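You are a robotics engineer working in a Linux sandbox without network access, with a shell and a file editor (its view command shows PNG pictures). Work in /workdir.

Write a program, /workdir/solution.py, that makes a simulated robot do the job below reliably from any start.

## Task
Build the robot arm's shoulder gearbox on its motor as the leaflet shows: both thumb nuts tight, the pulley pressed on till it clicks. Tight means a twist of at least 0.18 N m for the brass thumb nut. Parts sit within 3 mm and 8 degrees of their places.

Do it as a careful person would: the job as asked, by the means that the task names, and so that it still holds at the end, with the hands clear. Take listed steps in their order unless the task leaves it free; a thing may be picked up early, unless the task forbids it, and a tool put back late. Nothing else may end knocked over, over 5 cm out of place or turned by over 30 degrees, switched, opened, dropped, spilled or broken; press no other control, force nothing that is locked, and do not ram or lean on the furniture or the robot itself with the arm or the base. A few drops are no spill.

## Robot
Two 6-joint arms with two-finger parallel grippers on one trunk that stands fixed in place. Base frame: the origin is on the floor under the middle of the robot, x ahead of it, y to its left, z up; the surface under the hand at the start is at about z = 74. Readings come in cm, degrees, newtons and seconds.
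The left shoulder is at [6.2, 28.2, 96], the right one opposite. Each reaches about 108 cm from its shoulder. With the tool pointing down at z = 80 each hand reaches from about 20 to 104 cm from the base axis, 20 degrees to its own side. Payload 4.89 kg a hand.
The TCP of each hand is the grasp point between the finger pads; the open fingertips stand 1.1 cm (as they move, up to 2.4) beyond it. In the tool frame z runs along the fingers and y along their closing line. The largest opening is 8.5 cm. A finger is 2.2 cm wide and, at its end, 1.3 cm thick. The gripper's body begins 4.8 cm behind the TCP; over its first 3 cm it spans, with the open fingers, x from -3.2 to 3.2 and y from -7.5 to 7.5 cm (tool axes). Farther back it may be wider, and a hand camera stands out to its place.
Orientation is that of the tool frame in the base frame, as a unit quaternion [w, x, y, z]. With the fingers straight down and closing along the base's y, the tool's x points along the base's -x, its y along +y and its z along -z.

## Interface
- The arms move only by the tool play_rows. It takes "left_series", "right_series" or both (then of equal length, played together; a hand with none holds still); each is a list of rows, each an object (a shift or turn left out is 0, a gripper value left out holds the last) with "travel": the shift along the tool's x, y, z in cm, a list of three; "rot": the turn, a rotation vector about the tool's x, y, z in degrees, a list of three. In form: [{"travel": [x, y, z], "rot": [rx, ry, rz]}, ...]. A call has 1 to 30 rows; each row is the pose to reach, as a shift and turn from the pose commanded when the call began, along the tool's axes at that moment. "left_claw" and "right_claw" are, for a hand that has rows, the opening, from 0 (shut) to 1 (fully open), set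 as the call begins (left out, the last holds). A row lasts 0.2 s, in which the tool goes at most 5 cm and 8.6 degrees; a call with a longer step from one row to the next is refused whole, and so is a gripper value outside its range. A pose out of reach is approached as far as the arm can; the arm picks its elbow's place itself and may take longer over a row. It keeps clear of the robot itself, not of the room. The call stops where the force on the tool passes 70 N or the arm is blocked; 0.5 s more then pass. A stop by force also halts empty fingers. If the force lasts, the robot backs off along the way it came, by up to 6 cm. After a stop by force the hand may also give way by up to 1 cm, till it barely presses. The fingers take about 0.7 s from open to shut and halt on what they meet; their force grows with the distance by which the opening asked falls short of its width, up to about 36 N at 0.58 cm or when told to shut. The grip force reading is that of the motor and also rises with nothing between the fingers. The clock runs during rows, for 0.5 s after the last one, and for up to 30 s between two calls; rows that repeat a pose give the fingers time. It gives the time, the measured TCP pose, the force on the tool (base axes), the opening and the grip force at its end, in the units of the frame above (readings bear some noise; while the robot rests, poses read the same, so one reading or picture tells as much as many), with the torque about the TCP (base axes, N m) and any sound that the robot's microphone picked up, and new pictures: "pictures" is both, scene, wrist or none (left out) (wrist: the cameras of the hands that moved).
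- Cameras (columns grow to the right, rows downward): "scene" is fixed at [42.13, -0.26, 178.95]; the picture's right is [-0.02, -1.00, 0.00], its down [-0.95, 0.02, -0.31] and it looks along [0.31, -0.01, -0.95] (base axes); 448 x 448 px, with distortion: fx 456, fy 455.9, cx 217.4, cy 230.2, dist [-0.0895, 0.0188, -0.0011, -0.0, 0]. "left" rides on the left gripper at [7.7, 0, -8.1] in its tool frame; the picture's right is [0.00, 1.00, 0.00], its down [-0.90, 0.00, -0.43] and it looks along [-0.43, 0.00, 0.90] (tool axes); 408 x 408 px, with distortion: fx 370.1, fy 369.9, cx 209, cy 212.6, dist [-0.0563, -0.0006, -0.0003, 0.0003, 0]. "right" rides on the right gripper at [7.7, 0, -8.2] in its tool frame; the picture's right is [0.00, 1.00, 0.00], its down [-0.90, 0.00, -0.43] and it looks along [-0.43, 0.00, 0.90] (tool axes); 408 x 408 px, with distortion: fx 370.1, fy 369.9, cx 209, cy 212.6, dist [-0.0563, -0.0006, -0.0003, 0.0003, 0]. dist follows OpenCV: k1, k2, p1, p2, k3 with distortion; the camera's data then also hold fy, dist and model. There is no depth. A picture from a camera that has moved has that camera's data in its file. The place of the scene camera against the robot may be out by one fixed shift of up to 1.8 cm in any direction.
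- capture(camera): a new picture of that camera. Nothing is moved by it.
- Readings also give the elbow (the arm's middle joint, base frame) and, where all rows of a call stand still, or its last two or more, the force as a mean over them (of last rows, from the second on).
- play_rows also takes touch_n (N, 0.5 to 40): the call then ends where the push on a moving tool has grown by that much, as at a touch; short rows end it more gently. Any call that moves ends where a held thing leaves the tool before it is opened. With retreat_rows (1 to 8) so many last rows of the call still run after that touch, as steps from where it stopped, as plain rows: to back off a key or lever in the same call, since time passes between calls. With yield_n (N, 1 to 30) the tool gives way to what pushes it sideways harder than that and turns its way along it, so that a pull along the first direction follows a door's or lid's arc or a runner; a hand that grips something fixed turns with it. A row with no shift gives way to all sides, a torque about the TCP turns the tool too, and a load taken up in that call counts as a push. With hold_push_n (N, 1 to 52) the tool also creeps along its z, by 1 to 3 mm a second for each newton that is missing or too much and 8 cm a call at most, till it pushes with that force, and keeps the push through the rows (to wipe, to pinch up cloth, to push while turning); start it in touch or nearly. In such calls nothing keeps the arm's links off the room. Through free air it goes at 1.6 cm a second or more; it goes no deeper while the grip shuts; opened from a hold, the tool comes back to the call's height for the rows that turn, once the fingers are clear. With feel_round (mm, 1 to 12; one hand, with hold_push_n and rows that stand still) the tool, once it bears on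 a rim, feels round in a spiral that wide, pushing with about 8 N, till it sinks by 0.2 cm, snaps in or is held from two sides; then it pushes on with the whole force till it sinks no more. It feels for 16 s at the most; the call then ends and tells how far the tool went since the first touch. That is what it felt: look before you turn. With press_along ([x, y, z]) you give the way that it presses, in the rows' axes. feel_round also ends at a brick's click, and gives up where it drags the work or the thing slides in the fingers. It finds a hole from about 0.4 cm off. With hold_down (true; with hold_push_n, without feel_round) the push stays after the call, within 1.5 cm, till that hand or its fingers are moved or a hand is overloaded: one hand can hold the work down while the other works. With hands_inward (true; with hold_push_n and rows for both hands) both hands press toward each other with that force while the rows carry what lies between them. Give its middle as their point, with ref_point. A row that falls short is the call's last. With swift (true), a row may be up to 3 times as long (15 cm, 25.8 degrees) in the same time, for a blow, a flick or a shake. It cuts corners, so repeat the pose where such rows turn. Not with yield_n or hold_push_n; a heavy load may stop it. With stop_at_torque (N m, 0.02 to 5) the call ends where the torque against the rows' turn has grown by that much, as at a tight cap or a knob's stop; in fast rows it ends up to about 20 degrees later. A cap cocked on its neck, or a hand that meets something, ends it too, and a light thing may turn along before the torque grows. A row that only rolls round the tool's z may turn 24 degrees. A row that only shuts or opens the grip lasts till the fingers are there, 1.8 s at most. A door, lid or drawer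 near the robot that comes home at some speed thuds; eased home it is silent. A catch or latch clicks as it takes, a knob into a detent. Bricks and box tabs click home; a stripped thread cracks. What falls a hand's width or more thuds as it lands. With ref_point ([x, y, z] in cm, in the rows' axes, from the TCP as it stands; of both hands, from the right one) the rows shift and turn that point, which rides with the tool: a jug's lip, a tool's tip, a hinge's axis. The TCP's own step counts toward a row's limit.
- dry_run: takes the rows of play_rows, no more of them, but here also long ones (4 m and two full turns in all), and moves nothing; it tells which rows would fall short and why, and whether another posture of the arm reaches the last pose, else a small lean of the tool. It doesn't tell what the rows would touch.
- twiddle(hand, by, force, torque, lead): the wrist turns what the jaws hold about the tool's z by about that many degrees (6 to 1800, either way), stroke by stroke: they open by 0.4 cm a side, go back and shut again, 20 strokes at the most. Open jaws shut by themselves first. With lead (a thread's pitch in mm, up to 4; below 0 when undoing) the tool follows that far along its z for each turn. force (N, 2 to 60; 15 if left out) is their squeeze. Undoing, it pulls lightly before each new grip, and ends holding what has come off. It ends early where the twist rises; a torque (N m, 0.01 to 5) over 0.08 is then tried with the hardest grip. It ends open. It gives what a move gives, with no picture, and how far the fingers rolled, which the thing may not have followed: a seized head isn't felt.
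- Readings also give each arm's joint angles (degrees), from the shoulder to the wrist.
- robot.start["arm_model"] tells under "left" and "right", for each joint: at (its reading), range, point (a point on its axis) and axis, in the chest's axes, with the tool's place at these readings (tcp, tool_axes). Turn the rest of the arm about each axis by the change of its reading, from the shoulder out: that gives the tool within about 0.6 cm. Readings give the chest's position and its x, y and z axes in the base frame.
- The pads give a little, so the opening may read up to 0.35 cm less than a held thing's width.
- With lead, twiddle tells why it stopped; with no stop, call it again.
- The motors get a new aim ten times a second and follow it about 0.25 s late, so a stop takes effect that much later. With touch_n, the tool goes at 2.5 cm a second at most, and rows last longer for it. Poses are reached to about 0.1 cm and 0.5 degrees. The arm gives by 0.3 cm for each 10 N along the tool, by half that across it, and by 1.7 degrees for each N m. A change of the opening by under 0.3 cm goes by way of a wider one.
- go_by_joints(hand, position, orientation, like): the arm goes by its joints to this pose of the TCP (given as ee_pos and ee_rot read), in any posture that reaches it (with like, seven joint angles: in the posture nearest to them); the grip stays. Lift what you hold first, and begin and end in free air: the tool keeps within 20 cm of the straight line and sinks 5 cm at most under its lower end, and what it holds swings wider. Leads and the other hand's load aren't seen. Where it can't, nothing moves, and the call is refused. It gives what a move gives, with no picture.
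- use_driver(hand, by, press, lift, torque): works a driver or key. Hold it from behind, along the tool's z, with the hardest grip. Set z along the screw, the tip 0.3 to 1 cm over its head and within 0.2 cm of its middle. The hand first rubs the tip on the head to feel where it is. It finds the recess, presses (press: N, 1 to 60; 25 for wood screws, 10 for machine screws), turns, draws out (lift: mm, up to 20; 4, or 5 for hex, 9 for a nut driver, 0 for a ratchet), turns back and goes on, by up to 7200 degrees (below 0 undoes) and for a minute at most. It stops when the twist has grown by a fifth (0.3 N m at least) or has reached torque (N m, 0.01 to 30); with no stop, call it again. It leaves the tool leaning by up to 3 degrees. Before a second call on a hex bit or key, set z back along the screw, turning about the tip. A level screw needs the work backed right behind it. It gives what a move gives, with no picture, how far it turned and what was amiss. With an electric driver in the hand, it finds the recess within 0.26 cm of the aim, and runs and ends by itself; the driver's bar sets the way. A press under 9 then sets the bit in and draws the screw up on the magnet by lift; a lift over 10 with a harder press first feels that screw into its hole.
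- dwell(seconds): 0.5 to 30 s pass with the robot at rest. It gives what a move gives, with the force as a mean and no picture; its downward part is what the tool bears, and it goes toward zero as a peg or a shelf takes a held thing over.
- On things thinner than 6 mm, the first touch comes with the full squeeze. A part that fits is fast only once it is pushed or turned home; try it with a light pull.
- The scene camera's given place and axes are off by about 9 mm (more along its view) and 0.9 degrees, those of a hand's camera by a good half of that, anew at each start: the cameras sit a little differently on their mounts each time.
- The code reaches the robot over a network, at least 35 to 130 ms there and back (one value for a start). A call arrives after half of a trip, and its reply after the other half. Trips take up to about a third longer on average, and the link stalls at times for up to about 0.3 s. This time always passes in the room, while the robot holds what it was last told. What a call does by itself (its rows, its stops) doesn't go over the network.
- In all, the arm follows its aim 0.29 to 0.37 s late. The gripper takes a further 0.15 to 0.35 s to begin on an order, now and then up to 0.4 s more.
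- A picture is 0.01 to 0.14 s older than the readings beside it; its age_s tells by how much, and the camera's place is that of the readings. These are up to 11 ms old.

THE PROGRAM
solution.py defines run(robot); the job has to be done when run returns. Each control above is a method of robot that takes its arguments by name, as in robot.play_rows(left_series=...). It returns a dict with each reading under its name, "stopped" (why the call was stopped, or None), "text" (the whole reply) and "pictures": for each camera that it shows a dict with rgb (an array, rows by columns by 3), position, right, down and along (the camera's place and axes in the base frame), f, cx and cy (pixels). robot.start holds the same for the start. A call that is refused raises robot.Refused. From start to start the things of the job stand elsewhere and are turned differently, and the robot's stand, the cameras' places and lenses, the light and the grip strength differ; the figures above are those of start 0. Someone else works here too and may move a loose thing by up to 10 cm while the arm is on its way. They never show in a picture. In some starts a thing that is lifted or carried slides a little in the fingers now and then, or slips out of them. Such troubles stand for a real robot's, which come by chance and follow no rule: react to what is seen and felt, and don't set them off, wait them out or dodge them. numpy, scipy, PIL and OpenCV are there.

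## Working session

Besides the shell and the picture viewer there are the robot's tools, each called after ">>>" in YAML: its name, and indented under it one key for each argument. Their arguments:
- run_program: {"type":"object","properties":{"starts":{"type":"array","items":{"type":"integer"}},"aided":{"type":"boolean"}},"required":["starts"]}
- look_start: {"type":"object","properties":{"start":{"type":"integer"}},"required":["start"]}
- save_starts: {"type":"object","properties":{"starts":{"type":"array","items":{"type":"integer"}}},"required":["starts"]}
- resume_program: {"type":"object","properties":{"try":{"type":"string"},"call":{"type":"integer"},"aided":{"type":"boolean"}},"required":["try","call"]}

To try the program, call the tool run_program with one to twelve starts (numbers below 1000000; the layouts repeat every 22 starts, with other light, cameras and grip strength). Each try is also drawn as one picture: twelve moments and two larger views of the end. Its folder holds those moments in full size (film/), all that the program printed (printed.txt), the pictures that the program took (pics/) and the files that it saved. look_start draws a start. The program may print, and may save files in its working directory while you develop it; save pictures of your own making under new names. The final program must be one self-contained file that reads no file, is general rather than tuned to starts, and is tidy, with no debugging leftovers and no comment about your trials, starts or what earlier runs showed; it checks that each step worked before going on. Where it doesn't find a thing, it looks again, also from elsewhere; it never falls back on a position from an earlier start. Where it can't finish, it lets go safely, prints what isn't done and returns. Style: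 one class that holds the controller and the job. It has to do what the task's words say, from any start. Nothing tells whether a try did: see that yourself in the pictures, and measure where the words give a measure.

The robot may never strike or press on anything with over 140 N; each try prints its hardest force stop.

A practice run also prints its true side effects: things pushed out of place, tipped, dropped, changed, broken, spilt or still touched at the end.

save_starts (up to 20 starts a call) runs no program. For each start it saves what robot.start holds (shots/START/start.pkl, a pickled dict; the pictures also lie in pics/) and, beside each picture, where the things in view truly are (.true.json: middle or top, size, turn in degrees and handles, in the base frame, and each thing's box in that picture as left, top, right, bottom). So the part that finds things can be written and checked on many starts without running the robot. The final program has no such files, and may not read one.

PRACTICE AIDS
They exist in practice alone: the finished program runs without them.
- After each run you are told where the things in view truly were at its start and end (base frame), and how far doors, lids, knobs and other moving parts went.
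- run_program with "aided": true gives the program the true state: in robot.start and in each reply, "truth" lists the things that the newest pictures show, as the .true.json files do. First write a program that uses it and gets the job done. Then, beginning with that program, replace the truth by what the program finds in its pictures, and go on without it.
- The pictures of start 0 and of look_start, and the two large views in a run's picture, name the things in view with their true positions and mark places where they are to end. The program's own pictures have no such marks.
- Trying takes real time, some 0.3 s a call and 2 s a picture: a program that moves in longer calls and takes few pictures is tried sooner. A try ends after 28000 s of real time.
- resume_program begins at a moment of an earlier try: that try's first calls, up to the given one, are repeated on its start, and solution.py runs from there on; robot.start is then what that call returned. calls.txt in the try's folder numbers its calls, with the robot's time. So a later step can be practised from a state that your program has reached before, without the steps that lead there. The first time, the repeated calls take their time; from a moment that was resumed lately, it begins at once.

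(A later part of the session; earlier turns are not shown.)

View /tmp/m.png

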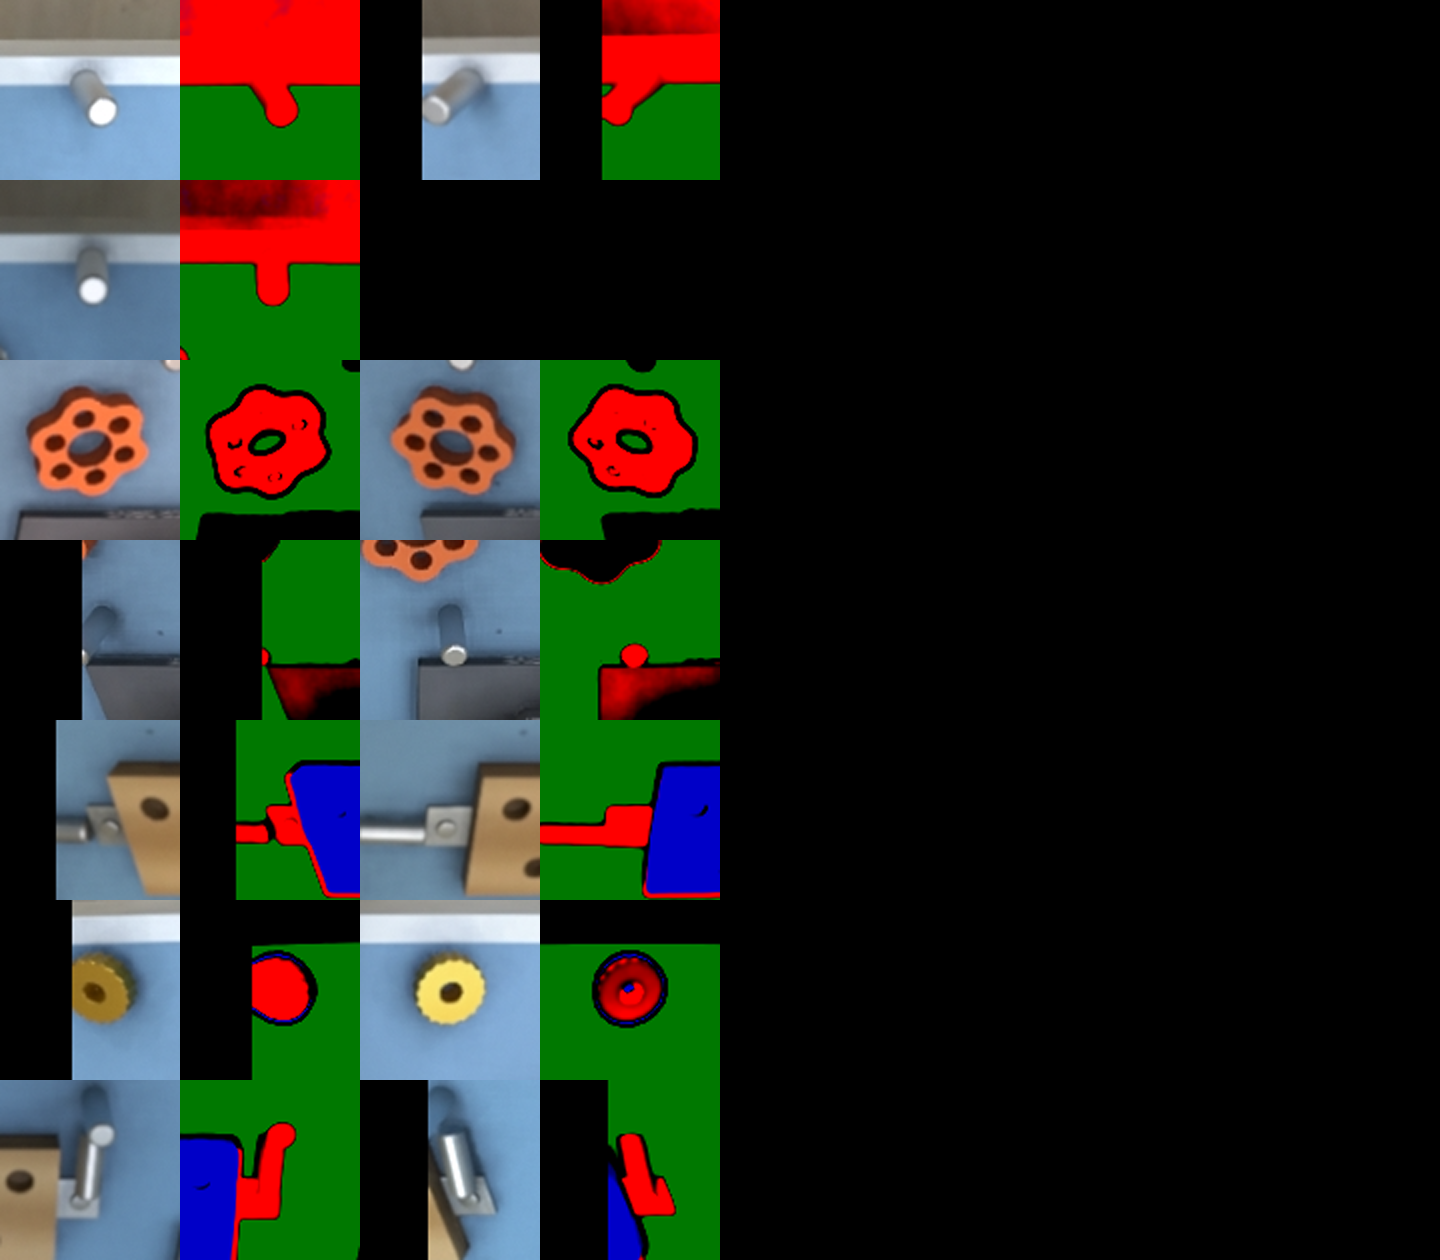

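```bash
cd /workdir/dev && wc -l *.py && cat a_head.py b_parts.py
```

```text
   145 a_head.py
   249 b_parts.py
    41 base.py
   317 c_class.py
    41 cal1.py
    22 col.py
    31 collect.py
   401 core.py
   133 d_stock.py
    23 det.py
    11 digest.py
   370 e_job.py
    13 geo.py
    24 geo2.py
    14 geo3.py
    34 harness.py
    48 mock.py
    11 mont.py
    21 rot.py
    12 t1.py
    19 t2.py
    11 t3.py
    10 t4.py
    13 t5.py
    19 truth.py
    45 vis.py
    12 x1.py
    13 x2.py
    21 x3.py
    20 x4.py
    13 x5.py
    11 x6.py
    35 x7.py
    26 x8.py
     4 x9.py
  2233 total
"""Builds the shoulder gearbox on its motor, following the leaflet. Units: cm, degrees, N."""
from types import SimpleNamespace as Record

import cv2
import numpy as np
from scipy import ndimage
from scipy.optimize import least_squares
from scipy.spatial import cKDTree
from scipy.spatial.distance import cdist
from scipy.spatial.transform import Rotation

HANDS = ("left", "right")
UP = np.array([0.0, 0.0, 1.0])
TABLE_Z = 74.0

# The arm: shoulder-to-wrist length in use, the wrist's offsets, and the last joint's range in use.
ARM_LENGTH, WRIST_SIDE, WRIST_STEP, TOOL_LENGTH, ROLL_RANGE = 81.0, 13.4, 10.0, 24.2, 166.0
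WRIST_RADIUS = 6.5
FULL_OPENING, JITTER, COMPLIANCE = 8.5, 0.055, np.array([0.015, 0.015, 0.03])
TOOL_DOWN = np.diag([-1.0, 1.0, -1.0])
CAMERA_PLACE = np.array([7.7, 0.0, -8.1])
CAMERA_AXES = Rotation.from_euler("zy", [90.0, -25.52], degrees=True).as_matrix()

# The motor. Heights count from the top of its plate, angles from the direction of its cam.
PLATE_HEIGHT, CAM_OFFSET, RING_RADIUS, HOLE_RADIUS, STUD_RADIUS = 6.4, 0.3, 3.2, 0.63, 5.8
CAM_TIP, STANDOFF_TOP, COVER_TOP, BOSS_TOP, STUD_TOP, SHAFT_TOP = 1.9, 2.4, 3.0, 4.0, 4.3, 6.0
PIN_FOOT, ROTOR_FOOT, PULLEY_FOOT = -1.0, 0.45, 4.35
THREAD_PITCH, NUT_TORQUE = 1.25, 0.3
BLOCK_HEIGHT = 2.1


def turn(axis, degrees):
    return Rotation.from_euler(axis, degrees, degrees=True).as_matrix()


def spin(vector):
    """The rotation matrix of a rotation vector in degrees."""
    return Rotation.from_rotvec(vector, degrees=True).as_matrix()


def spin_of(matrix):
    return Rotation.from_matrix(matrix).as_rotvec(degrees=True)


def attitude(yaw, lean=0.0):
    """The tool's axes. A negative lean points the fingers away from the camera's side."""
    return turn("z", yaw) @ turn("y", lean) @ TOOL_DOWN


def wrap(angle, period=360.0):
    return (angle + period / 2) % period - period / 2


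def polar(radius, angle, z=0.0):
    radius, angle, z = np.broadcast_arrays(radius, np.radians(angle), z)
    return np.stack([radius * np.cos(angle), radius * np.sin(angle), z], -1)


def unit(vector):
    return vector / np.linalg.norm(vector, axis=-1, keepdims=True)


def fingertip(opening):
    """How far the fingertips stand beyond the TCP."""
    return float(np.interp(opening, [0.0, 1.7, 3.46, 5.13, 6.82, 8.5], [2.39, 2.42, 2.33, 2.08, 1.68, 1.1]))


def hand_boxes(opening, inner=None):
    """The hand as boxes (low corner, high corner) in the tool frame; y stands for both sides."""
    half, tip = opening / 2, fingertip(opening)
    gap = half if inner is None else inner / 2
    return np.array([
        [[-1.1, gap, tip - 4.0], [1.1, half + 1.35, fingertip(2 * gap)]],
        [[-1.5, gap, tip - 6.5], [1.5, half + 3.1, tip - 4.0]],
        [[-1.7, 5.3, -9.5], [1.7, 7.5, -3.2]],
        [[-2.2, 0.0, -10.0], [2.2, 7.5, -4.8]],
        [[-5.7, 0.0, -13.0], [9.8, 2.0, -8.1]],
        [[-5.0, 0.0, -32.0], [5.0, 5.0, -10.0]],
    ])


def circles(centres, radius, count, outward=True):
    """Points on level circles, and their normals."""
    normals = polar(1.0, np.arange(count) * 360.0 / count)
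    centres = np.reshape(centres, (-1, 1, 3)).astype(float)
    points = (centres + radius * normals).reshape(-1, 3)
    return points, np.tile(normals if outward else -normals, (len(centres), 1))


def project(view, points):
    """Pixels of points of the base frame."""
    local = (np.asarray(points) - view.position) @ view.axes
    depth = np.maximum(local[..., 2], 0.1)
    x, y = np.clip(local[..., 0] / depth, -1.5, 1.5), np.clip(local[..., 1] / depth, -1.5, 1.5)
    k1, k2, p1, p2, k3 = view.dist
    r = x * x + y * y
    gain = 1 + r * (k1 + r * (k2 + r * k3))
    u = x * gain + 2 * p1 * x * y + p2 * (r + 2 * x * x)
    v = y * gain + p1 * (r + 2 * y * y) + 2 * p2 * x * y
    return np.stack([u, v], -1) * view.focal + view.centre


def sample(image, pixels):
    return ndimage.map_coordinates(image, [pixels[..., 1], pixels[..., 0]], order=1, mode="nearest")


def find_edges(view, image, points, normals, reach, ridge=False):
    """Near each model point, the pixel where the image falls most steeply along the normal
    (or peaks, for a ridge). Gives the pixels, the normals in the picture and the contrasts."""
    pixels = project(view, points)
    tangent = unit(project(view, points + 0.01 * np.cross(UP, normals)) - pixels)
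    across = np.stack([tangent[:, 1], -tangent[:, 0]], -1)
    across *= np.sign(((project(view, points + 0.01 * normals) - pixels) * across).sum(1))[:, None]
    steps = np.arange(-reach - 3, reach + 3.01, 0.25)
    profile = sample(image, pixels[:, None] + steps[None, :, None] * across[:, None])
    if ridge:
        response = -64 * ndimage.gaussian_filter1d(profile, 6, axis=1, order=2, mode="nearest")
    else:
        response = -4 * ndimage.gaussian_filter1d(profile, 3, axis=1, order=1, mode="nearest")
    best, each = response[:, 12:-12].argmax(1) + 12, np.arange(len(points))
    before, peak, after = (response[each, best + k] for k in (-1, 0, 1))
    good = (peak >= before) & (peak >= after) & (peak > 0) & (sample(view.clear, pixels) > 0.99)
    shift = steps[best] + good * 0.125 * (before - after) / np.minimum(before - 2 * peak + after, -1e-9)
    return pixels + shift[:, None] * across, across, peak * good


def level_grid(centre, half, cell):
    """A square of points on a level plane, indexed by x and y."""
    ticks = np.arange(-round(half / cell), round(half / cell) + 1) * cell
    x, y = np.meshgrid(ticks, ticks, indexing="ij")
    return np.asarray(centre) + np.stack([x, y, 0 * x], -1)


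def largest(mask):
    """The largest connected piece of a mask."""
    labels, count = ndimage.label(mask)
    return labels == 1 + np.argmax(np.bincount(labels.ravel(), minlength=2)[1:])


def convex(mask):
    """The convex hull of a mask."""
    hull = cv2.convexHull(cv2.findNonZero(mask.astype(np.uint8)))
    return cv2.fillConvexPoly(np.zeros(mask.shape, np.uint8), hull, 1) > 0


def joined(*outlines):
    return tuple(np.concatenate(arrays) for arrays in zip(*outlines))


def lozenge(middle, end, z):
    """The outline of the cover or of the motor's plate: a middle circle tapering to two ends."""
    flank = np.degrees(np.arccos((middle - end) / STUD_RADIUS))
    share = np.linspace(0.0, 1.0, 8)[1:-1, None]
    points, normals = [], []
    for angle in np.arange(0.0, 360.0, 15.0):
        at_end = abs(wrap(angle, 180.0)) < flank
        centre = [np.sign(np.cos(np.radians(angle))) * STUD_RADIUS * at_end, 0.0, z]
        points.append([centre + polar(end if at_end else middle, angle)])
        normals.append([polar(1.0, angle)])
    for angle in (flank, -flank, 180 + flank, 180 - flank):
        tip = polar(end, angle, z) + [np.sign(np.cos(np.radians(angle))) * STUD_RADIUS, 0.0, 0.0]
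        points.append(share * tip + (1 - share) * polar(middle, angle, z))
        normals.append(np.tile(polar(1.0, angle), (len(share), 1)))
    return np.concatenate(points), np.concatenate(normals)


def lobes(z):
    """The outline of the six-lobed disc: a cycloid less the radius of the ring pins."""
    t = np.arange(72) * 5.0
    path = polar(RING_RADIUS, t, z) + polar(CAM_OFFSET, 7 * t)
    normals = unit(polar(RING_RADIUS, t) + polar(7 * CAM_OFFSET, 7 * t))
    return path - 0.68 * normals, normals


def bar(length, width, z):
    """The outline of a rectangle that lies along x."""
    sides = [([x, s * width / 2, z], [0.0, s, 0.0]) for x in np.linspace(-0.42, 0.42, 10) * length for s in (1, -1)]
    ends = [([s * length / 2, y, z], [s, 0.0, 0.0]) for y in np.linspace(-0.3, 0.3, 6) * width for s in (1, -1)]
    return tuple(np.array(column) for column in zip(*(sides + ends)))


def column(x, radius, low, high):
    """Points on an upright cylinder that stands at x."""
    heights = np.linspace(low, high, int((high - low) / 0.7) + 2)
    return circles([[x, 0.0, z] for z in heights], radius, int(8 + 8 * radius))[0]


def slab(length, width, low, high):
    """Points on the bottom and the top of a box that lies along x."""
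    x, y = (np.linspace(-size / 2, size / 2, int(size / 0.7) + 2) for size in (length, width))
    return np.stack(np.meshgrid(x, y, [low, high]), -1).reshape(-1, 3)


# The loose parts. A part's place is the middle of its foot. It is matched (from the score "sure" on) and
# measured by its face; its body is made of convex pieces; period is the turn that makes it look the same.
# The fingers close on width, with their tips grip over the foot, and in the direction across if it is given.
PARTS = {
    "cover": Record(colour="white", sure=0.6, radius=7.0, period=180, width=3.4, grip=0.8, across=None,
                    face=joined(lozenge(4.1, 1.2, 0.6), circles(polar(STUD_RADIUS, [0, 180], 0.6), 0.47, 16, False)),
                    body=[np.r_[lozenge(4.1, 1.2, 0.0)[0], lozenge(4.1, 1.2, 0.6)[0], column(0, 1.7, 0.6, 1.6)]]),
    "pulley": Record(colour="white", sure=0.6, radius=2.1, period=60, width=4.2, grip=0.5, across=None,
                     face=joined(circles([0, 0, 1.8], 2.1, 72), circles(polar(1.15, np.arange(6) * 60.0, 1.8), 0.2, 6, False)),
                     body=[column(0, 2.1, 0.0, 1.8)]),
    "disc": Record(colour="orange", sure=0.45, radius=2.8, period=60, width=5.1, grip=0.3, across=30.0,
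                   face=joined(lobes(1.2), circles([0, 0, 1.2], 1.03, 24, False),
                               circles(polar(1.7, np.arange(6) * 60.0, 1.2), 0.52, 12, False)),
                   body=[np.r_[lobes(0.0)[0], lobes(1.2)[0]]]),
    "rotor": Record(colour="teal", sure=0.55, radius=2.2, period=0, width=1.2, grip=2.6, across=None,
                    face=circles([0, 0, 1.4], 2.2, 48), body=[column(0, 2.2, 0.0, 1.4), column(0, 0.6, 1.4, 5.5)]),
    "nut": Record(colour="brass", sure=0.55, radius=1.4, period=0, width=2.8, grip=0.4, across=None,
                  face=circles([0, 0, 1.4], 1.35, 48), body=[column(0, 1.4, 0.0, 1.4)]),
    "bearing": Record(colour="red", sure=0.55, radius=1.0, period=0, width=2.0, grip=0.5, across=None,
                      face=circles([0, 0, 1.3], 0.81, 36), body=[column(0, 1.0, 0.0, 1.3)]),
    "pin": Record(colour="steel", sure=0.8, radius=0.6, period=0, width=1.2, grip=2.45, across=None,
                  face=circles([0, 0, 3.36], 0.54, 32), body=[column(0, 0.6, 0.0, 3.4)]),
    "lying pin": Record(colour="steel", sure=0.45, radius=1.8, period=180, width=1.2, grip=0.2, across=90.0,
                        face=bar(3.4, 0.95, 0.9), body=[slab(3.4, 1.2, 0.2, 1.1)]),
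}
BY_ITS_ENDS = Record(width=3.4, grip=0.75, across=0.0, period=180)
NEEDED = {"bearing": 2, "disc": 1, "pin": 7, "rotor": 1, "cover": 1, "nut": 2, "pulley": 1}
MOTOR_BODY = [
    np.concatenate([lozenge(4.5, 1.3, z)[0] for z in (0.0, -0.8, -1.6)]),
    column(0, 4.0, -PLATE_HEIGHT, -1.0), slab(16.0, 11.2, -PLATE_HEIGHT, 1.1 - PLATE_HEIGHT),
    column(STUD_RADIUS, 0.7, 0.0, STANDOFF_TOP), column(STUD_RADIUS, 0.4, STANDOFF_TOP, STUD_TOP),
    column(-STUD_RADIUS, 0.7, 0.0, STANDOFF_TOP), column(-STUD_RADIUS, 0.4, STANDOFF_TOP, STUD_TOP),
    column(0, 0.3, 0.0, CAM_TIP),
]
CELL = 0.15
REACH_LEANS, STAND_LEANS = (-10.0, -20.0, -30.0, 20.0, 30.0, 40.0, 50.0, 58.0), (50.0, -40.0)


def placed(points, thing):
    """Points of a thing's own frame in the base frame."""
    return thing.place + points @ turn("z", thing.yaw).T


def depth_in(mask):
    """How far each cell of the table's grid lies inside the mask; below 0 outside."""
    return CELL * (ndimage.distance_transform_edt(mask) - ndimage.distance_transform_edt(~mask))


def family(kind):
    """The name of a part, whichever way up it is."""
    return kind.split()[-1]


def margin(kind):
    """How far inside the table's mat a part must be: the white rim round it looks like lying pins."""
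    return 0.8 if kind == "lying pin" else -1.0


def height_of(kind):
    return np.concatenate(PARTS[kind].body)[:, 2].max()


def ramp(value, zero, one):
    return np.clip((value - zero) / (one - zero), 0.0, 1.0)


def sort_colours(view):
    """The view, with its colours against the table's: masks for matching, shades for edges."""
    rgb = view.rgb + 4.0
    bluish = (rgb[..., 2] > 1.25 * rgb[..., 0]) & (rgb[..., 2] > rgb[..., 1]) & (view.clear > 0)
    table = np.median(rgb[bluish], 0) if bluish.sum() > 2000 else np.array([92.0, 120.0, 145.0])
    red, green, blue = np.moveaxis(np.log(cv2.GaussianBlur(rgb, (0, 0), 0.8) / table), -1, 0)
    warm, verdant = red - blue, green - (red + blue) / 2
    grey = ramp(warm, 0.15, 0.35) * ramp(warm, 0.85, 0.7) * ramp(abs(verdant + 0.03), 0.13, 0.08)
    view.masks = {
        "table": ramp(abs(warm), 0.2, 0.12) * ramp(abs(verdant), 0.12, 0.07),
        "steel": grey * ramp(red, -0.35, -0.1),
        "white": grey * ramp(red, 0.15, 0.35),
        "orange": ramp(warm, 1.0, 1.2) * ramp(verdant, 0.02, -0.05),
        "brass": ramp(warm, 1.1, 1.4) * ramp(verdant, 0.12, 0.22),
        "teal": ramp(warm, 0.1, -0.1) * ramp(verdant, 0.12, 0.25),
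        "red": ramp(warm, 0.25, 0.45) * ramp(warm, 1.4, 1.1) * ramp(verdant, -0.06, -0.13),
        "wood": ramp(warm, 0.7, 0.85) * ramp(warm, 1.45, 1.25) * ramp(abs(verdant - 0.02), 0.14, 0.09),
    }
    view.unclaimed = view.clear.copy()
    red, green, blue = np.moveaxis(100.0 * rgb / table, -1, 0)
    view.shades = {"steel": red, "white": red, "orange": red - 0.5 * blue, "brass": red - blue,
                   "teal": 1.5 * green - red - 0.5 * blue, "red": 2 * (red - green)}
    return view


def stencil(kind, yaw, cell):
    """A filter that answers 1 where the part's face lies, turned by the yaw."""
    spec = PARTS[kind]
    points, normals = (array @ turn("z", yaw).T for array in spec.face)
    middle = int((spec.radius + 0.9) / cell)
    kernel = np.zeros((2 * middle + 1,) * 2, np.float32)
    taps = ((0.0, 1.0), (-0.48, -0.5), (0.48, -0.5)) if kind == "bearing" else ((-0.22, 1.0), (0.25, -1.0))
    for offset, weight in taps:
        at = (points + offset * normals)[:, :2] / cell + middle
        low, rest = np.floor(at).astype(int), at % 1.0
        for corner in ((0, 0), (0, 1), (1, 0), (1, 1)):
            np.add.at(kernel, tuple((low + corner).T), weight * (1 - abs(rest - corner)).prod(1) / len(points))
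    return kernel


def overlay(views, grid, colours):
    """The colours' masks at the grid's points, as a mean over the views that see them, and the views' weight."""
    total, weight = np.zeros((len(colours),) + grid.shape[:2], np.float32), np.zeros(grid.shape[:2], np.float32)
    for view in views:
        u, v = np.moveaxis(project(view, grid).astype(np.float32), -1, 0)
        steep = -unit(grid - view.position)[..., 2]
        seen = cv2.remap(view.unclaimed, u, v, cv2.INTER_NEAREST) * ramp(steep, 0.5, 1.0).astype(np.float32) ** 2
        weight += seen
        for layer, colour in zip(total, colours):
            layer += seen * cv2.remap(view.masks[colour].astype(np.float32), u, v, cv2.INTER_LINEAR)
    return total / np.maximum(weight, 1e-3), weight


def match(views, kind, grid, cell):
    """How well a part of the kind, standing at each of the grid's points, explains the views; and its yaw."""
    spec = PARTS[kind]
    (mask,), _ = overlay(views, grid + [0.0, 0.0, spec.face[0][0, 2]], [spec.colour])
    best, best_yaw = np.full(mask.shape, -1.0, np.float32), np.zeros(mask.shape)
    for yaw in np.arange(0.0, max(spec.period, 1), 4.0):
        score = cv2.filter2D(mask, -1, stencil(kind, yaw, cell), borderType=cv2.BORDER_CONSTANT)
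        best_yaw[score > best] = yaw
        best = np.maximum(best, score)
    return best, best_yaw


def claim(views, thing, body):
    """Keeps the outline of a known thing out of all later matches in these views."""
    for view in views:
        for piece in body:
            pixels = project(view, placed(piece, thing)).round().astype(np.int32)
            cv2.fillConvexPoly(view.unclaimed, cv2.convexHull(pixels), 0.0)


def measure(view, kind, place, yaw):
    """Fits a part's face to the edges in the view. Gives place, yaw and the share of the outline that fits."""
    spec = PARTS[kind]
    points, normals = spec.face

    def outline(values):
        return placed(points + values[3] * normals, Record(place=np.r_[values[:2], place[2]], yaw=values[2]))

    def misfit(values):
        errors = ((project(view, outline(values)) - pixels) * across).sum(1) * weight
        return np.r_[errors, (values[2] - yaw) * (0.01 if spec.period else 100.0), values[3] * 10.0]

    values = np.r_[place[:2], yaw, 0.0]
    for reach in (4.0, 2.5, 1.5):
        pixels, across, contrast = find_edges(view, view.shades[spec.colour], outline(values),
                                              normals @ turn("z", values[2]).T, reach, ridge=kind == "bearing")
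        weight = np.clip(contrast / max(np.percentile(contrast, 75), 1e-6), 0.0, 1.0)
        values = least_squares(misfit, values, loss="soft_l1", f_scale=0.4).x
    share = np.mean((weight > 0.15) & (abs(misfit(values)[:-2]) < 0.8 * weight))
    return np.r_[values[:2], place[2]], values[2], share


def sight(view, kind, place, reach):
    """The best match for a part within the reach of a place, with its score, measured."""
    grid = level_grid(place, PARTS[kind].radius + reach + 1.5, 0.1)
    score, yaws = match([view], kind, grid, 0.1)
    score[np.linalg.norm(grid - place, axis=2) > reach] = -1.0
    cell = np.unravel_index(score.argmax(), score.shape)
    place, yaw, share = measure(view, kind, grid[cell], yaws[cell])
    return Record(kind=kind, place=place, yaw=yaw, score=score[cell], share=share)


def clearance(points, position, axes, boxes):
    """The least distance from the hand's boxes to the points that stand higher than its lowest corner."""
    tips = np.array([[x, 0.0, boxes[0, 1, 2]] for x in (-1.1, 1.1)])
    local = (points[points[:, 2] > (position + tips @ axes.T)[:, 2].min() - 0.05] - position) @ axes
    local[:, 1] = abs(local[:, 1])
    outside = np.maximum(boxes[:, None, 0] - local, local - boxes[:, None, 1])
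    return np.min(np.linalg.norm(np.maximum(outside, 0.0), axis=2) + np.minimum(outside.max(2), 0.0), initial=9.0)


def grip_pose(hold, place, yaw, lean=0.0):
    """The tool's pose when it holds a part that stands at the place. A leant tool holds by its lowest corner."""
    axes, along = attitude(yaw, lean), np.clip(-lean / 42.0, -1.0, 1.0)
    height = hold.grip + (1.1 - abs(along)) * abs(np.sin(np.radians(lean)))
    return place + height * UP - axes @ [along, 0.0, fingertip(hold.width)], axes


def find_drive_pins(view, foot):
    """The turn of a held rotor that is seen from the side, and how far it beats any other turn."""
    side = unit(np.cross(UP, foot - view.position))
    slope = np.linalg.norm([ndimage.gaussian_filter(np.log(layer + 20.0), 0.9, order=(0, 1))
                            for layer in np.moveaxis(view.rgb, -1, 0)], axis=0)
    yaws = np.arange(0.0, 60.0, 0.25)
    flanks = np.array([edge * side + z * UP for edge in (-0.19, 0.19) for z in (0.15, 0.3, 0.45, 0.6)])
    points = foot + polar(1.7, yaws[:, None] + np.arange(6) * 60.0)[:, :, None] + flanks
    score = np.max([np.sqrt(sample(slope, project(view, points + shift * side + lift * UP))).mean((1, 2))
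                    for shift in np.arange(-0.3, 0.31, 0.02) for lift in np.arange(-0.3, 0.31, 0.1)], 0)
    yaw = yaws[score.argmax()]
    return yaw, score.max() / score[abs(wrap(yaws - yaw, 60.0)) > 6.0].max()
```

```bash
cd /workdir/dev && cat c_class.py
```

```text
class Unfinished(Exception):
    """A step could not be done."""


class Mishap(Exception):
    """Something got in the way of a step, which may be tried again."""


class GearboxJob:
    """The controller of both arms and the job."""

    def __init__(self, robot):
        self.robot = robot
        self.now = robot.start
        chest = np.array(self.now["chest position"])
        self.shoulder = {h: chest + self.now["arm_model"][h]["point"][0] for h in HANDS}
        self.aim = {h: self.pose(h) for h in HANDS}
        self.doubt = {h: 1.0 for h in HANDS}
        self.mount = {h: np.zeros(6) for h in HANDS}
        self.table_z = TABLE_Z
        self.motor = self.table = self.block = self.fixtures = self.working = self.held = None
        self.parts, self.fitted = [], []
        self.cruise = TABLE_Z + 19.5

    # ------------------------------------------------------------------ arms

    def pose(self, hand):
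        w, x, y, z = self.now[hand + "_ee_rot"]
        return np.array(self.now[hand + "_ee_pos"]), Rotation.from_quat([x, y, z, w]).as_matrix()

    def opening(self, hand):
        return self.now[hand + "_grip_width"]

    def bearing_of(self, hand, point):
        """The heading of the arm's plane when its wrist is over the point."""
        dx, dy = (point - self.shoulder[hand])[:2]
        side = np.arcsin(WRIST_SIDE / max(np.hypot(dx, dy), 20.0))
        return np.degrees(np.arctan2(dy, dx) + (side if hand == "left" else -side))

    def wrist(self, hand, position, axes):
        """At a tool pose: the middle of the wrist's first joint, its axis, and the link that leaves it."""
        centre = position - TOOL_LENGTH * axes[:, 2]
        normal = polar(1.0, self.bearing_of(hand, centre) + 90)
        link = unit(np.cross(axes[:, 2], normal))
        return centre - WRIST_STEP * link, normal, link

    def arm_state(self, hand, position, axes):
        """The shoulder-to-wrist distance and the wrist's roll at a tool pose."""
        joint, normal, link = self.wrist(hand, position, axes)
        span = joint - self.shoulder[hand]
        stretch = np.linalg.norm(span - (span @ normal) * normal)
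        return stretch, np.degrees(np.arctan2(link @ axes[:, 1], -link @ axes[:, 0]))

    def reaches(self, hand, position, axes):
        stretch, roll = self.arm_state(hand, position, axes)
        return stretch <= ARM_LENGTH and abs(roll) <= ROLL_RANGE

    def ease(self, hand, position, axes, pivot):
        """The pose, leant about the pivot just far enough for the arm to reach it."""
        hinge = polar(1.0, self.bearing_of(hand, position) - 90)
        for angle in np.arange(0.0, 50.0, 0.25):
            lean = spin(hinge * angle)
            eased = pivot + lean @ (position - pivot), lean @ axes
            if self.arm_state(hand, *eased)[0] <= ARM_LENGTH:
                break
        return eased

    def force(self, hand):
        return np.array(self.now[hand + "_force"])

    def unloaded(self, hand):
        """The pose that the tool would take if nothing pushed on it."""
        position, axes = self.pose(hand)
        give = axes @ (self.force(hand) @ axes * COMPLIANCE)
        return position - give, spin(-1.7 * np.array(self.now[hand + "_ft_torque"])) @ axes

    def play(self, hand, poses, opening=None, **options):
        """Goes through the poses, a row each. Tells whether it got to the last without a touch."""
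        for first in range(0, len(poses), 30):
            origin, frame = self.aim[hand]
            part = poses[first:first + 30]
            options[hand + "_series"] = [
                {"travel": (frame.T @ (p - origin)).tolist(), "rot": spin_of(frame.T @ r).tolist()} for p, r in part]
            if opening is not None:
                options[hand + "_claw"] = float(np.clip(opening / FULL_OPENING, 0.0, 1.0))
            self.now = self.robot.play_rows(**options)
            position, axes = self.unloaded(hand)
            goal, length = part[-1][0], np.linalg.norm(part[-1][0] - origin)
            if self.now["stopped"] and length > 0.05:
                goal = origin + (goal - origin) * ((position - origin) @ (goal - origin)) / length ** 2
            # The commanded pose drifts with the length of a call, and the tool jitters about it.
            self.doubt[hand] += (0.04 * length) ** 2 + (np.linalg.norm(position - goal) > 0.3)
            trust = self.doubt[hand] / (self.doubt[hand] + JITTER ** 2)
            self.doubt[hand] *= 1.0 - trust
            self.aim[hand] = goal + trust * (position - goal), axes
            if self.held and self.opening(self.held.hand) < self.held.width - 0.5:
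                raise Mishap(f"the {self.held.kind} slipped out of the fingers")
            if self.now["stopped"] and "touch_n" not in options:
                raise Mishap(self.now["stopped"])
            if self.now["stopped"]:
                return False
        return True

    def call(self, control, hand, /, **arguments):
        """Runs a control that finds its own way, and takes up the pose in which it ends."""
        self.now = control(**arguments)
        self.aim[hand], self.doubt[hand] = self.unloaded(hand), 1.0

    def angles(self, hand, position, axes):
        """Yaw, lean and side lean of a pose, the yaw counted the way that the wrist can roll."""
        angles = Rotation.from_matrix(axes @ TOOL_DOWN).as_euler("ZYX", degrees=True)
        heading = self.bearing_of(hand, position)
        angles[0] = heading + wrap(angles[0] - heading)
        return angles

    def line(self, hand, position, axes, step):
        """Poses along the straight way from the aim, leant about the held part's foot where they are out of reach."""
        origin, frame = self.aim[hand]
        pivot = self.held.offset if self.held and self.held.hand == hand else np.zeros(3)
        first, last = self.angles(hand, origin, frame), self.angles(hand, position, axes)
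        count = max(1, np.ceil(np.linalg.norm(position - origin) / step), np.ceil(np.linalg.norm(last - first) / 7.5))
        while True:
            poses = [(origin, frame)]
            for share in np.arange(1, count + 1) / count:
                r = Rotation.from_euler("ZYX", first + share * (last - first), degrees=True).as_matrix() @ TOOL_DOWN
                p = origin + share * (position - origin)
                poses.append(self.ease(hand, p, r, p + r @ pivot))
            if all(np.linalg.norm(q - p) < 4.8 and np.linalg.norm(spin_of(r.T @ s)) < 8.3
                   for (p, r), (q, s) in zip(poses, poses[1:])):
                return poses[1:]
            count = np.ceil(count * 1.3)

    def move(self, hand, position, axes=None, step=4.0, **options):
        axes = self.aim[hand][1] if axes is None else axes
        return self.play(hand, self.line(hand, np.asarray(position, float), axes, step), **options)

    def creep(self, hand, position, axes=None, touch=5.0, **options):
        """Goes to the pose in short calls, which are exact. Tells whether it got there untouched."""
        start = self.aim[hand][0]
        count = max(1, int(np.ceil(np.linalg.norm(position - start) / 0.55)))
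        for left in range(count - 1, -1, -1):
            goal = position + UP * (start - position)[2] * left / count
            if not self.move(hand, goal, axes, step=0.2, touch_n=touch, **options) or self.force(hand)[2] > touch:
                return False
        return True

    def travel(self, hand, position, axes, height, **options):
        """Goes up to the height, across, and down to the pose."""
        origin, frame = self.aim[hand]
        height = max(height, position[2])
        if origin[2] < height - 0.5:
            self.move(hand, np.r_[origin[:2], height], frame)
        self.move(hand, np.r_[position[:2], height], axes, **options)
        if position[2] < height:
            self.move(hand, position, axes)

    def park(self, hand):
        home = self.shoulder[hand] + [46.0, 14.0 if hand == "left" else -14.0, 4.0]
        if np.linalg.norm(self.aim[hand][0] - home) > 2.0:
            self.travel(hand, home, attitude(0.0), self.cruise)

    def use(self, hand):
        """Clears the way for this hand."""
        self.park("right" if hand == "left" else "left")
        self.working = hand

    # --------------------------------------------------------------- cameras

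    def look(self, hand):
        """A picture from the hand's camera, with the tool's pose at that moment."""
        self.now = self.robot.play_rows(**{hand + "_series": [{}]}, pictures="wrist")
        picture = self.now["pictures"][hand]
        told = Rotation.from_matrix(np.array([picture[k] for k in ("right", "down", "along")]).T).as_matrix()
        view = Record(hand=hand, rgb=picture["rgb"].astype(np.float32), dist=picture["dist"],
                      focal=np.array([picture["f"], picture["fy"]]), centre=np.array([picture["cx"], picture["cy"]]),
                      tcp=self.pose(hand)[0], tool=told @ CAMERA_AXES.T, opening=self.opening(hand))
        self.place_camera(view, self.mount[hand])
        self.mask_fingers(view)
        return view

    @staticmethod
    def place_camera(view, mount):
        view.position = view.tcp + view.tool @ (CAMERA_PLACE + mount[:3])
        view.axes = view.tool @ CAMERA_AXES @ spin(mount[3:])

    @staticmethod
    def mask_fingers(view):
        """Sets view.clear: 1 where the picture shows neither the fingers nor its own border."""
        view.clear = np.zeros(view.rgb.shape[:2], np.float32)
        view.clear[3:-3, 3:-3] = 1.0
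        for box in hand_boxes(view.opening)[:2]:
            corners = np.array([[x, y, z] for x in box[:, 0] for y in box[:, 1] for z in box[:, 2]])
            for side in (1, -1):
                pixels = project(view, view.tcp + (corners * [1, side, 1]) @ view.tool.T)
                cv2.fillConvexPoly(view.clear, cv2.convexHull(pixels.round().astype(np.int32)), 0.0)
        view.clear = cv2.erode(view.clear, np.ones((5, 5), np.uint8))

    def facing(self, hand, target, distance, yaw, lean):
        """The tool pose in which the camera faces the target."""
        axes = attitude(yaw, lean)
        position = target - axes @ (CAMERA_PLACE + self.mount[hand][:3] + distance * CAMERA_AXES[:, 2])
        return self.ease(hand, position, axes, target)

    # ----------------------------------------------------------------- motor

    def on_motor(self, radius=0.0, angle=0.0, z=0.0):
        return self.motor.place + polar(radius, self.motor.yaw + angle, z)

    def spot_motor(self, view, centre, half):
        """The best match for the motor's plate near the centre: score, place and yaw."""
        cell = 0.12
        grid = level_grid(centre, half + 7.0, cell)
        pixels = project(view, grid)
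        seen = sample(view.clear, pixels) > 0.99
        red, green, blue = (sample(view.rgb[..., k], pixels) + 8.0 for k in range(3))
        level = np.median(view.rgb.mean(2))
        brass = ndimage.uniform_filter(seen * (np.minimum(red, 1.3 * green) > 1.5 * blue) * 1.0, 7)
        dark = seen * (red + green + blue < 3.2 * level) * (abs(np.log(red / blue)) < 0.3) * 1.0
        distance = np.linalg.norm(level_grid([0, 0, 0], 3.6, cell), axis=2)
        band = ((distance > 1.6) & (distance < 3.6)) * 1.0
        score = np.minimum(brass / 0.5, 1.0) * cv2.filter2D(dark, -1, band / band.sum()) ** 2
        score[np.abs(grid - centre).max(2) > half] = 0.0
        return score.max(), grid[np.unravel_index(score.argmax(), score.shape)]

    def match_plate(self, view, place, yaws, half):
        """Slides and turns the ring of holes over the picture. Gives contrast, place and yaw."""
        shade = np.log(cv2.GaussianBlur(view.rgb.mean(2), (0, 0), 1.2) + 8.0)
        cell = 0.08
        grid = level_grid(place, half + 4.4, cell)
        plane = sample(shade, project(view, grid))
        distance = np.linalg.norm(level_grid([0, 0, 0], 0.96, cell), axis=2)
        inside, rim = (distance < 0.52) * 1.0, ((distance > 0.72) & (distance < 0.95)) * 1.0
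        contrast = np.clip(cv2.filter2D(plane, -1, rim / rim.sum() - inside / inside.sum()), -0.25, 0.25)
        middle, count = len(grid) // 2, round(half / cell)
        best = (-np.inf, None, None)
        for yaw in yaws:
            offsets = np.round(polar(RING_RADIUS / cell, yaw + np.arange(7) * 360 / 7)[:, :2]).astype(int) + middle
            score = np.mean([contrast[i - count:i + count + 1, j - count:j + count + 1] for i, j in offsets], 0)
            score = ndimage.gaussian_filter(score, 1.5)
            if score.max() > best[0]:
                i, j = np.unravel_index(score.argmax(), score.shape)
                best = score.max(), grid[middle - count + i, middle - count + j], yaw
        return best

    def find_motor(self):
        """Looks over the table for the motor, then from close by for the way that it is turned."""
        for x, y in ((80, 8), (80, -16), (80, 30), (92, 0), (70, 0)):
            hand = "left" if y >= 0 else "right"
            self.use(hand)
            centre = np.array([x, y, self.table_z + PLATE_HEIGHT])
            self.travel(hand, *self.facing(hand, centre, 40.0, 0.0, 0.0), self.table_z + 22.0, opening=FULL_OPENING)
            score, place = self.spot_motor(self.look(hand), centre, 20.0)
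            print("spot", score, place)
            if score < 0.4:
                continue
            hand = min(HANDS, key=lambda h: np.linalg.norm(place - self.shoulder[h]))
            self.use(hand)
            self.travel(hand, *self.facing(hand, place, 24.0, 0.0, 0.0), self.table_z + 20.0, opening=FULL_OPENING)
            view = self.look(hand)
            contrast, place, yaw = self.match_plate(view, place, np.arange(0.0, 360 / 7, 2.0), 2.5)
            print("plate", contrast, place, yaw)
            if contrast < 0.1:
                continue
            yaws = yaw + np.arange(7) * 360 / 7
            red = cv2.GaussianBlur(view.rgb[..., 0], (0, 0), 2.0)
            shine = [np.min([sample(red, project(view, place + polar(r, a, np.linspace(2.4, 4.0, 6)))).mean()
                             for r in (STUD_RADIUS, -STUD_RADIUS)]) for a in yaws]
            print("shine", np.round(shine), yaws.round())
            self.motor = Record(place=place, yaw=wrap(yaws[np.argmax(shine)]))
            return hand
        raise Unfinished("the motor was not found")

    def calibrate(self, first):
        """Looks at the motor's holes from many sides, then solves for both camera mounts and the motor."""
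        views = []
        for hand in sorted(HANDS, key=lambda h: h != first):
            self.use(hand)
            heading = self.bearing_of(hand, self.motor.place)
            for distance, yaw, lean in ((26, 0, 0), (20, 0, -25), (20, 70, 0), (20, 140, 0), (22, 60, 18),
                                        (17, 0, 10), (20, -70, 0), (20, -140, 0), (22, -60, -18)):
                position, axes = self.facing(hand, self.motor.place, distance, heading + yaw, lean)
                self.travel(hand, position, axes, self.motor.place[2] + 9.0, opening=FULL_OPENING)
                view = self.look(hand)
                contrast, place, yaw = self.match_plate(view, self.motor.place, self.motor.yaw + np.arange(-3, 4), 2.2)
                if contrast > 0.1:
                    view.holes = project(view, place + polar(RING_RADIUS, yaw + np.arange(7) * 360 / 7))
                    views.append(view)
                    self.adjust(views, 0)
            if sum(view.hand == hand for view in views) < 5:
                raise Unfinished(f"the {hand} camera could not be calibrated")
        for reach in (3.0, 2.0, 1.5):
            self.adjust(views, reach)
        self.table_z = self.motor.place[2] - PLATE_HEIGHT

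    def adjust(self, views, reach):
        """One least-squares fit of mounts and motor: to the holes' middles, or with a reach to their rims."""
        def holes(values):
            return values[12:15] + polar(RING_RADIUS, values[15] + np.arange(7) * 360 / 7)

        def misfit(values):
            rims = circles(holes(values), values[16], 24)[0]
            errors = [values[:12] * 0.3, [(values[14] - TABLE_Z - PLATE_HEIGHT) * 20.0, values[16] - HOLE_RADIUS]]
            for view, (pixels, across, contrast) in zip(views, edges):
                self.place_camera(view, values[:6] if view.hand == "left" else values[6:12])
                if reach:
                    errors.append(((project(view, rims) - pixels) * across).sum(1) * (contrast > 1.0))
                else:
                    errors.append((project(view, holes(values)) - view.holes).ravel() * 0.5)
            return np.concatenate(errors)

        values = np.r_[self.mount["left"], self.mount["right"], self.motor.place, self.motor.yaw, HOLE_RADIUS]
        model = circles(holes(values), HOLE_RADIUS, 24, outward=False)
        edges = [find_edges(view, view.rgb.mean(2), *model, reach) for view in views]
        values = least_squares(misfit, values, loss="soft_l1", f_scale=0.5, x_scale="jac", ftol=1e-5).x
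        self.rms = misfit(values).std()
        self.mount = {"left": values[:6], "right": values[6:12]}
        self.motor = Record(place=values[12:15], yaw=values[15])
```

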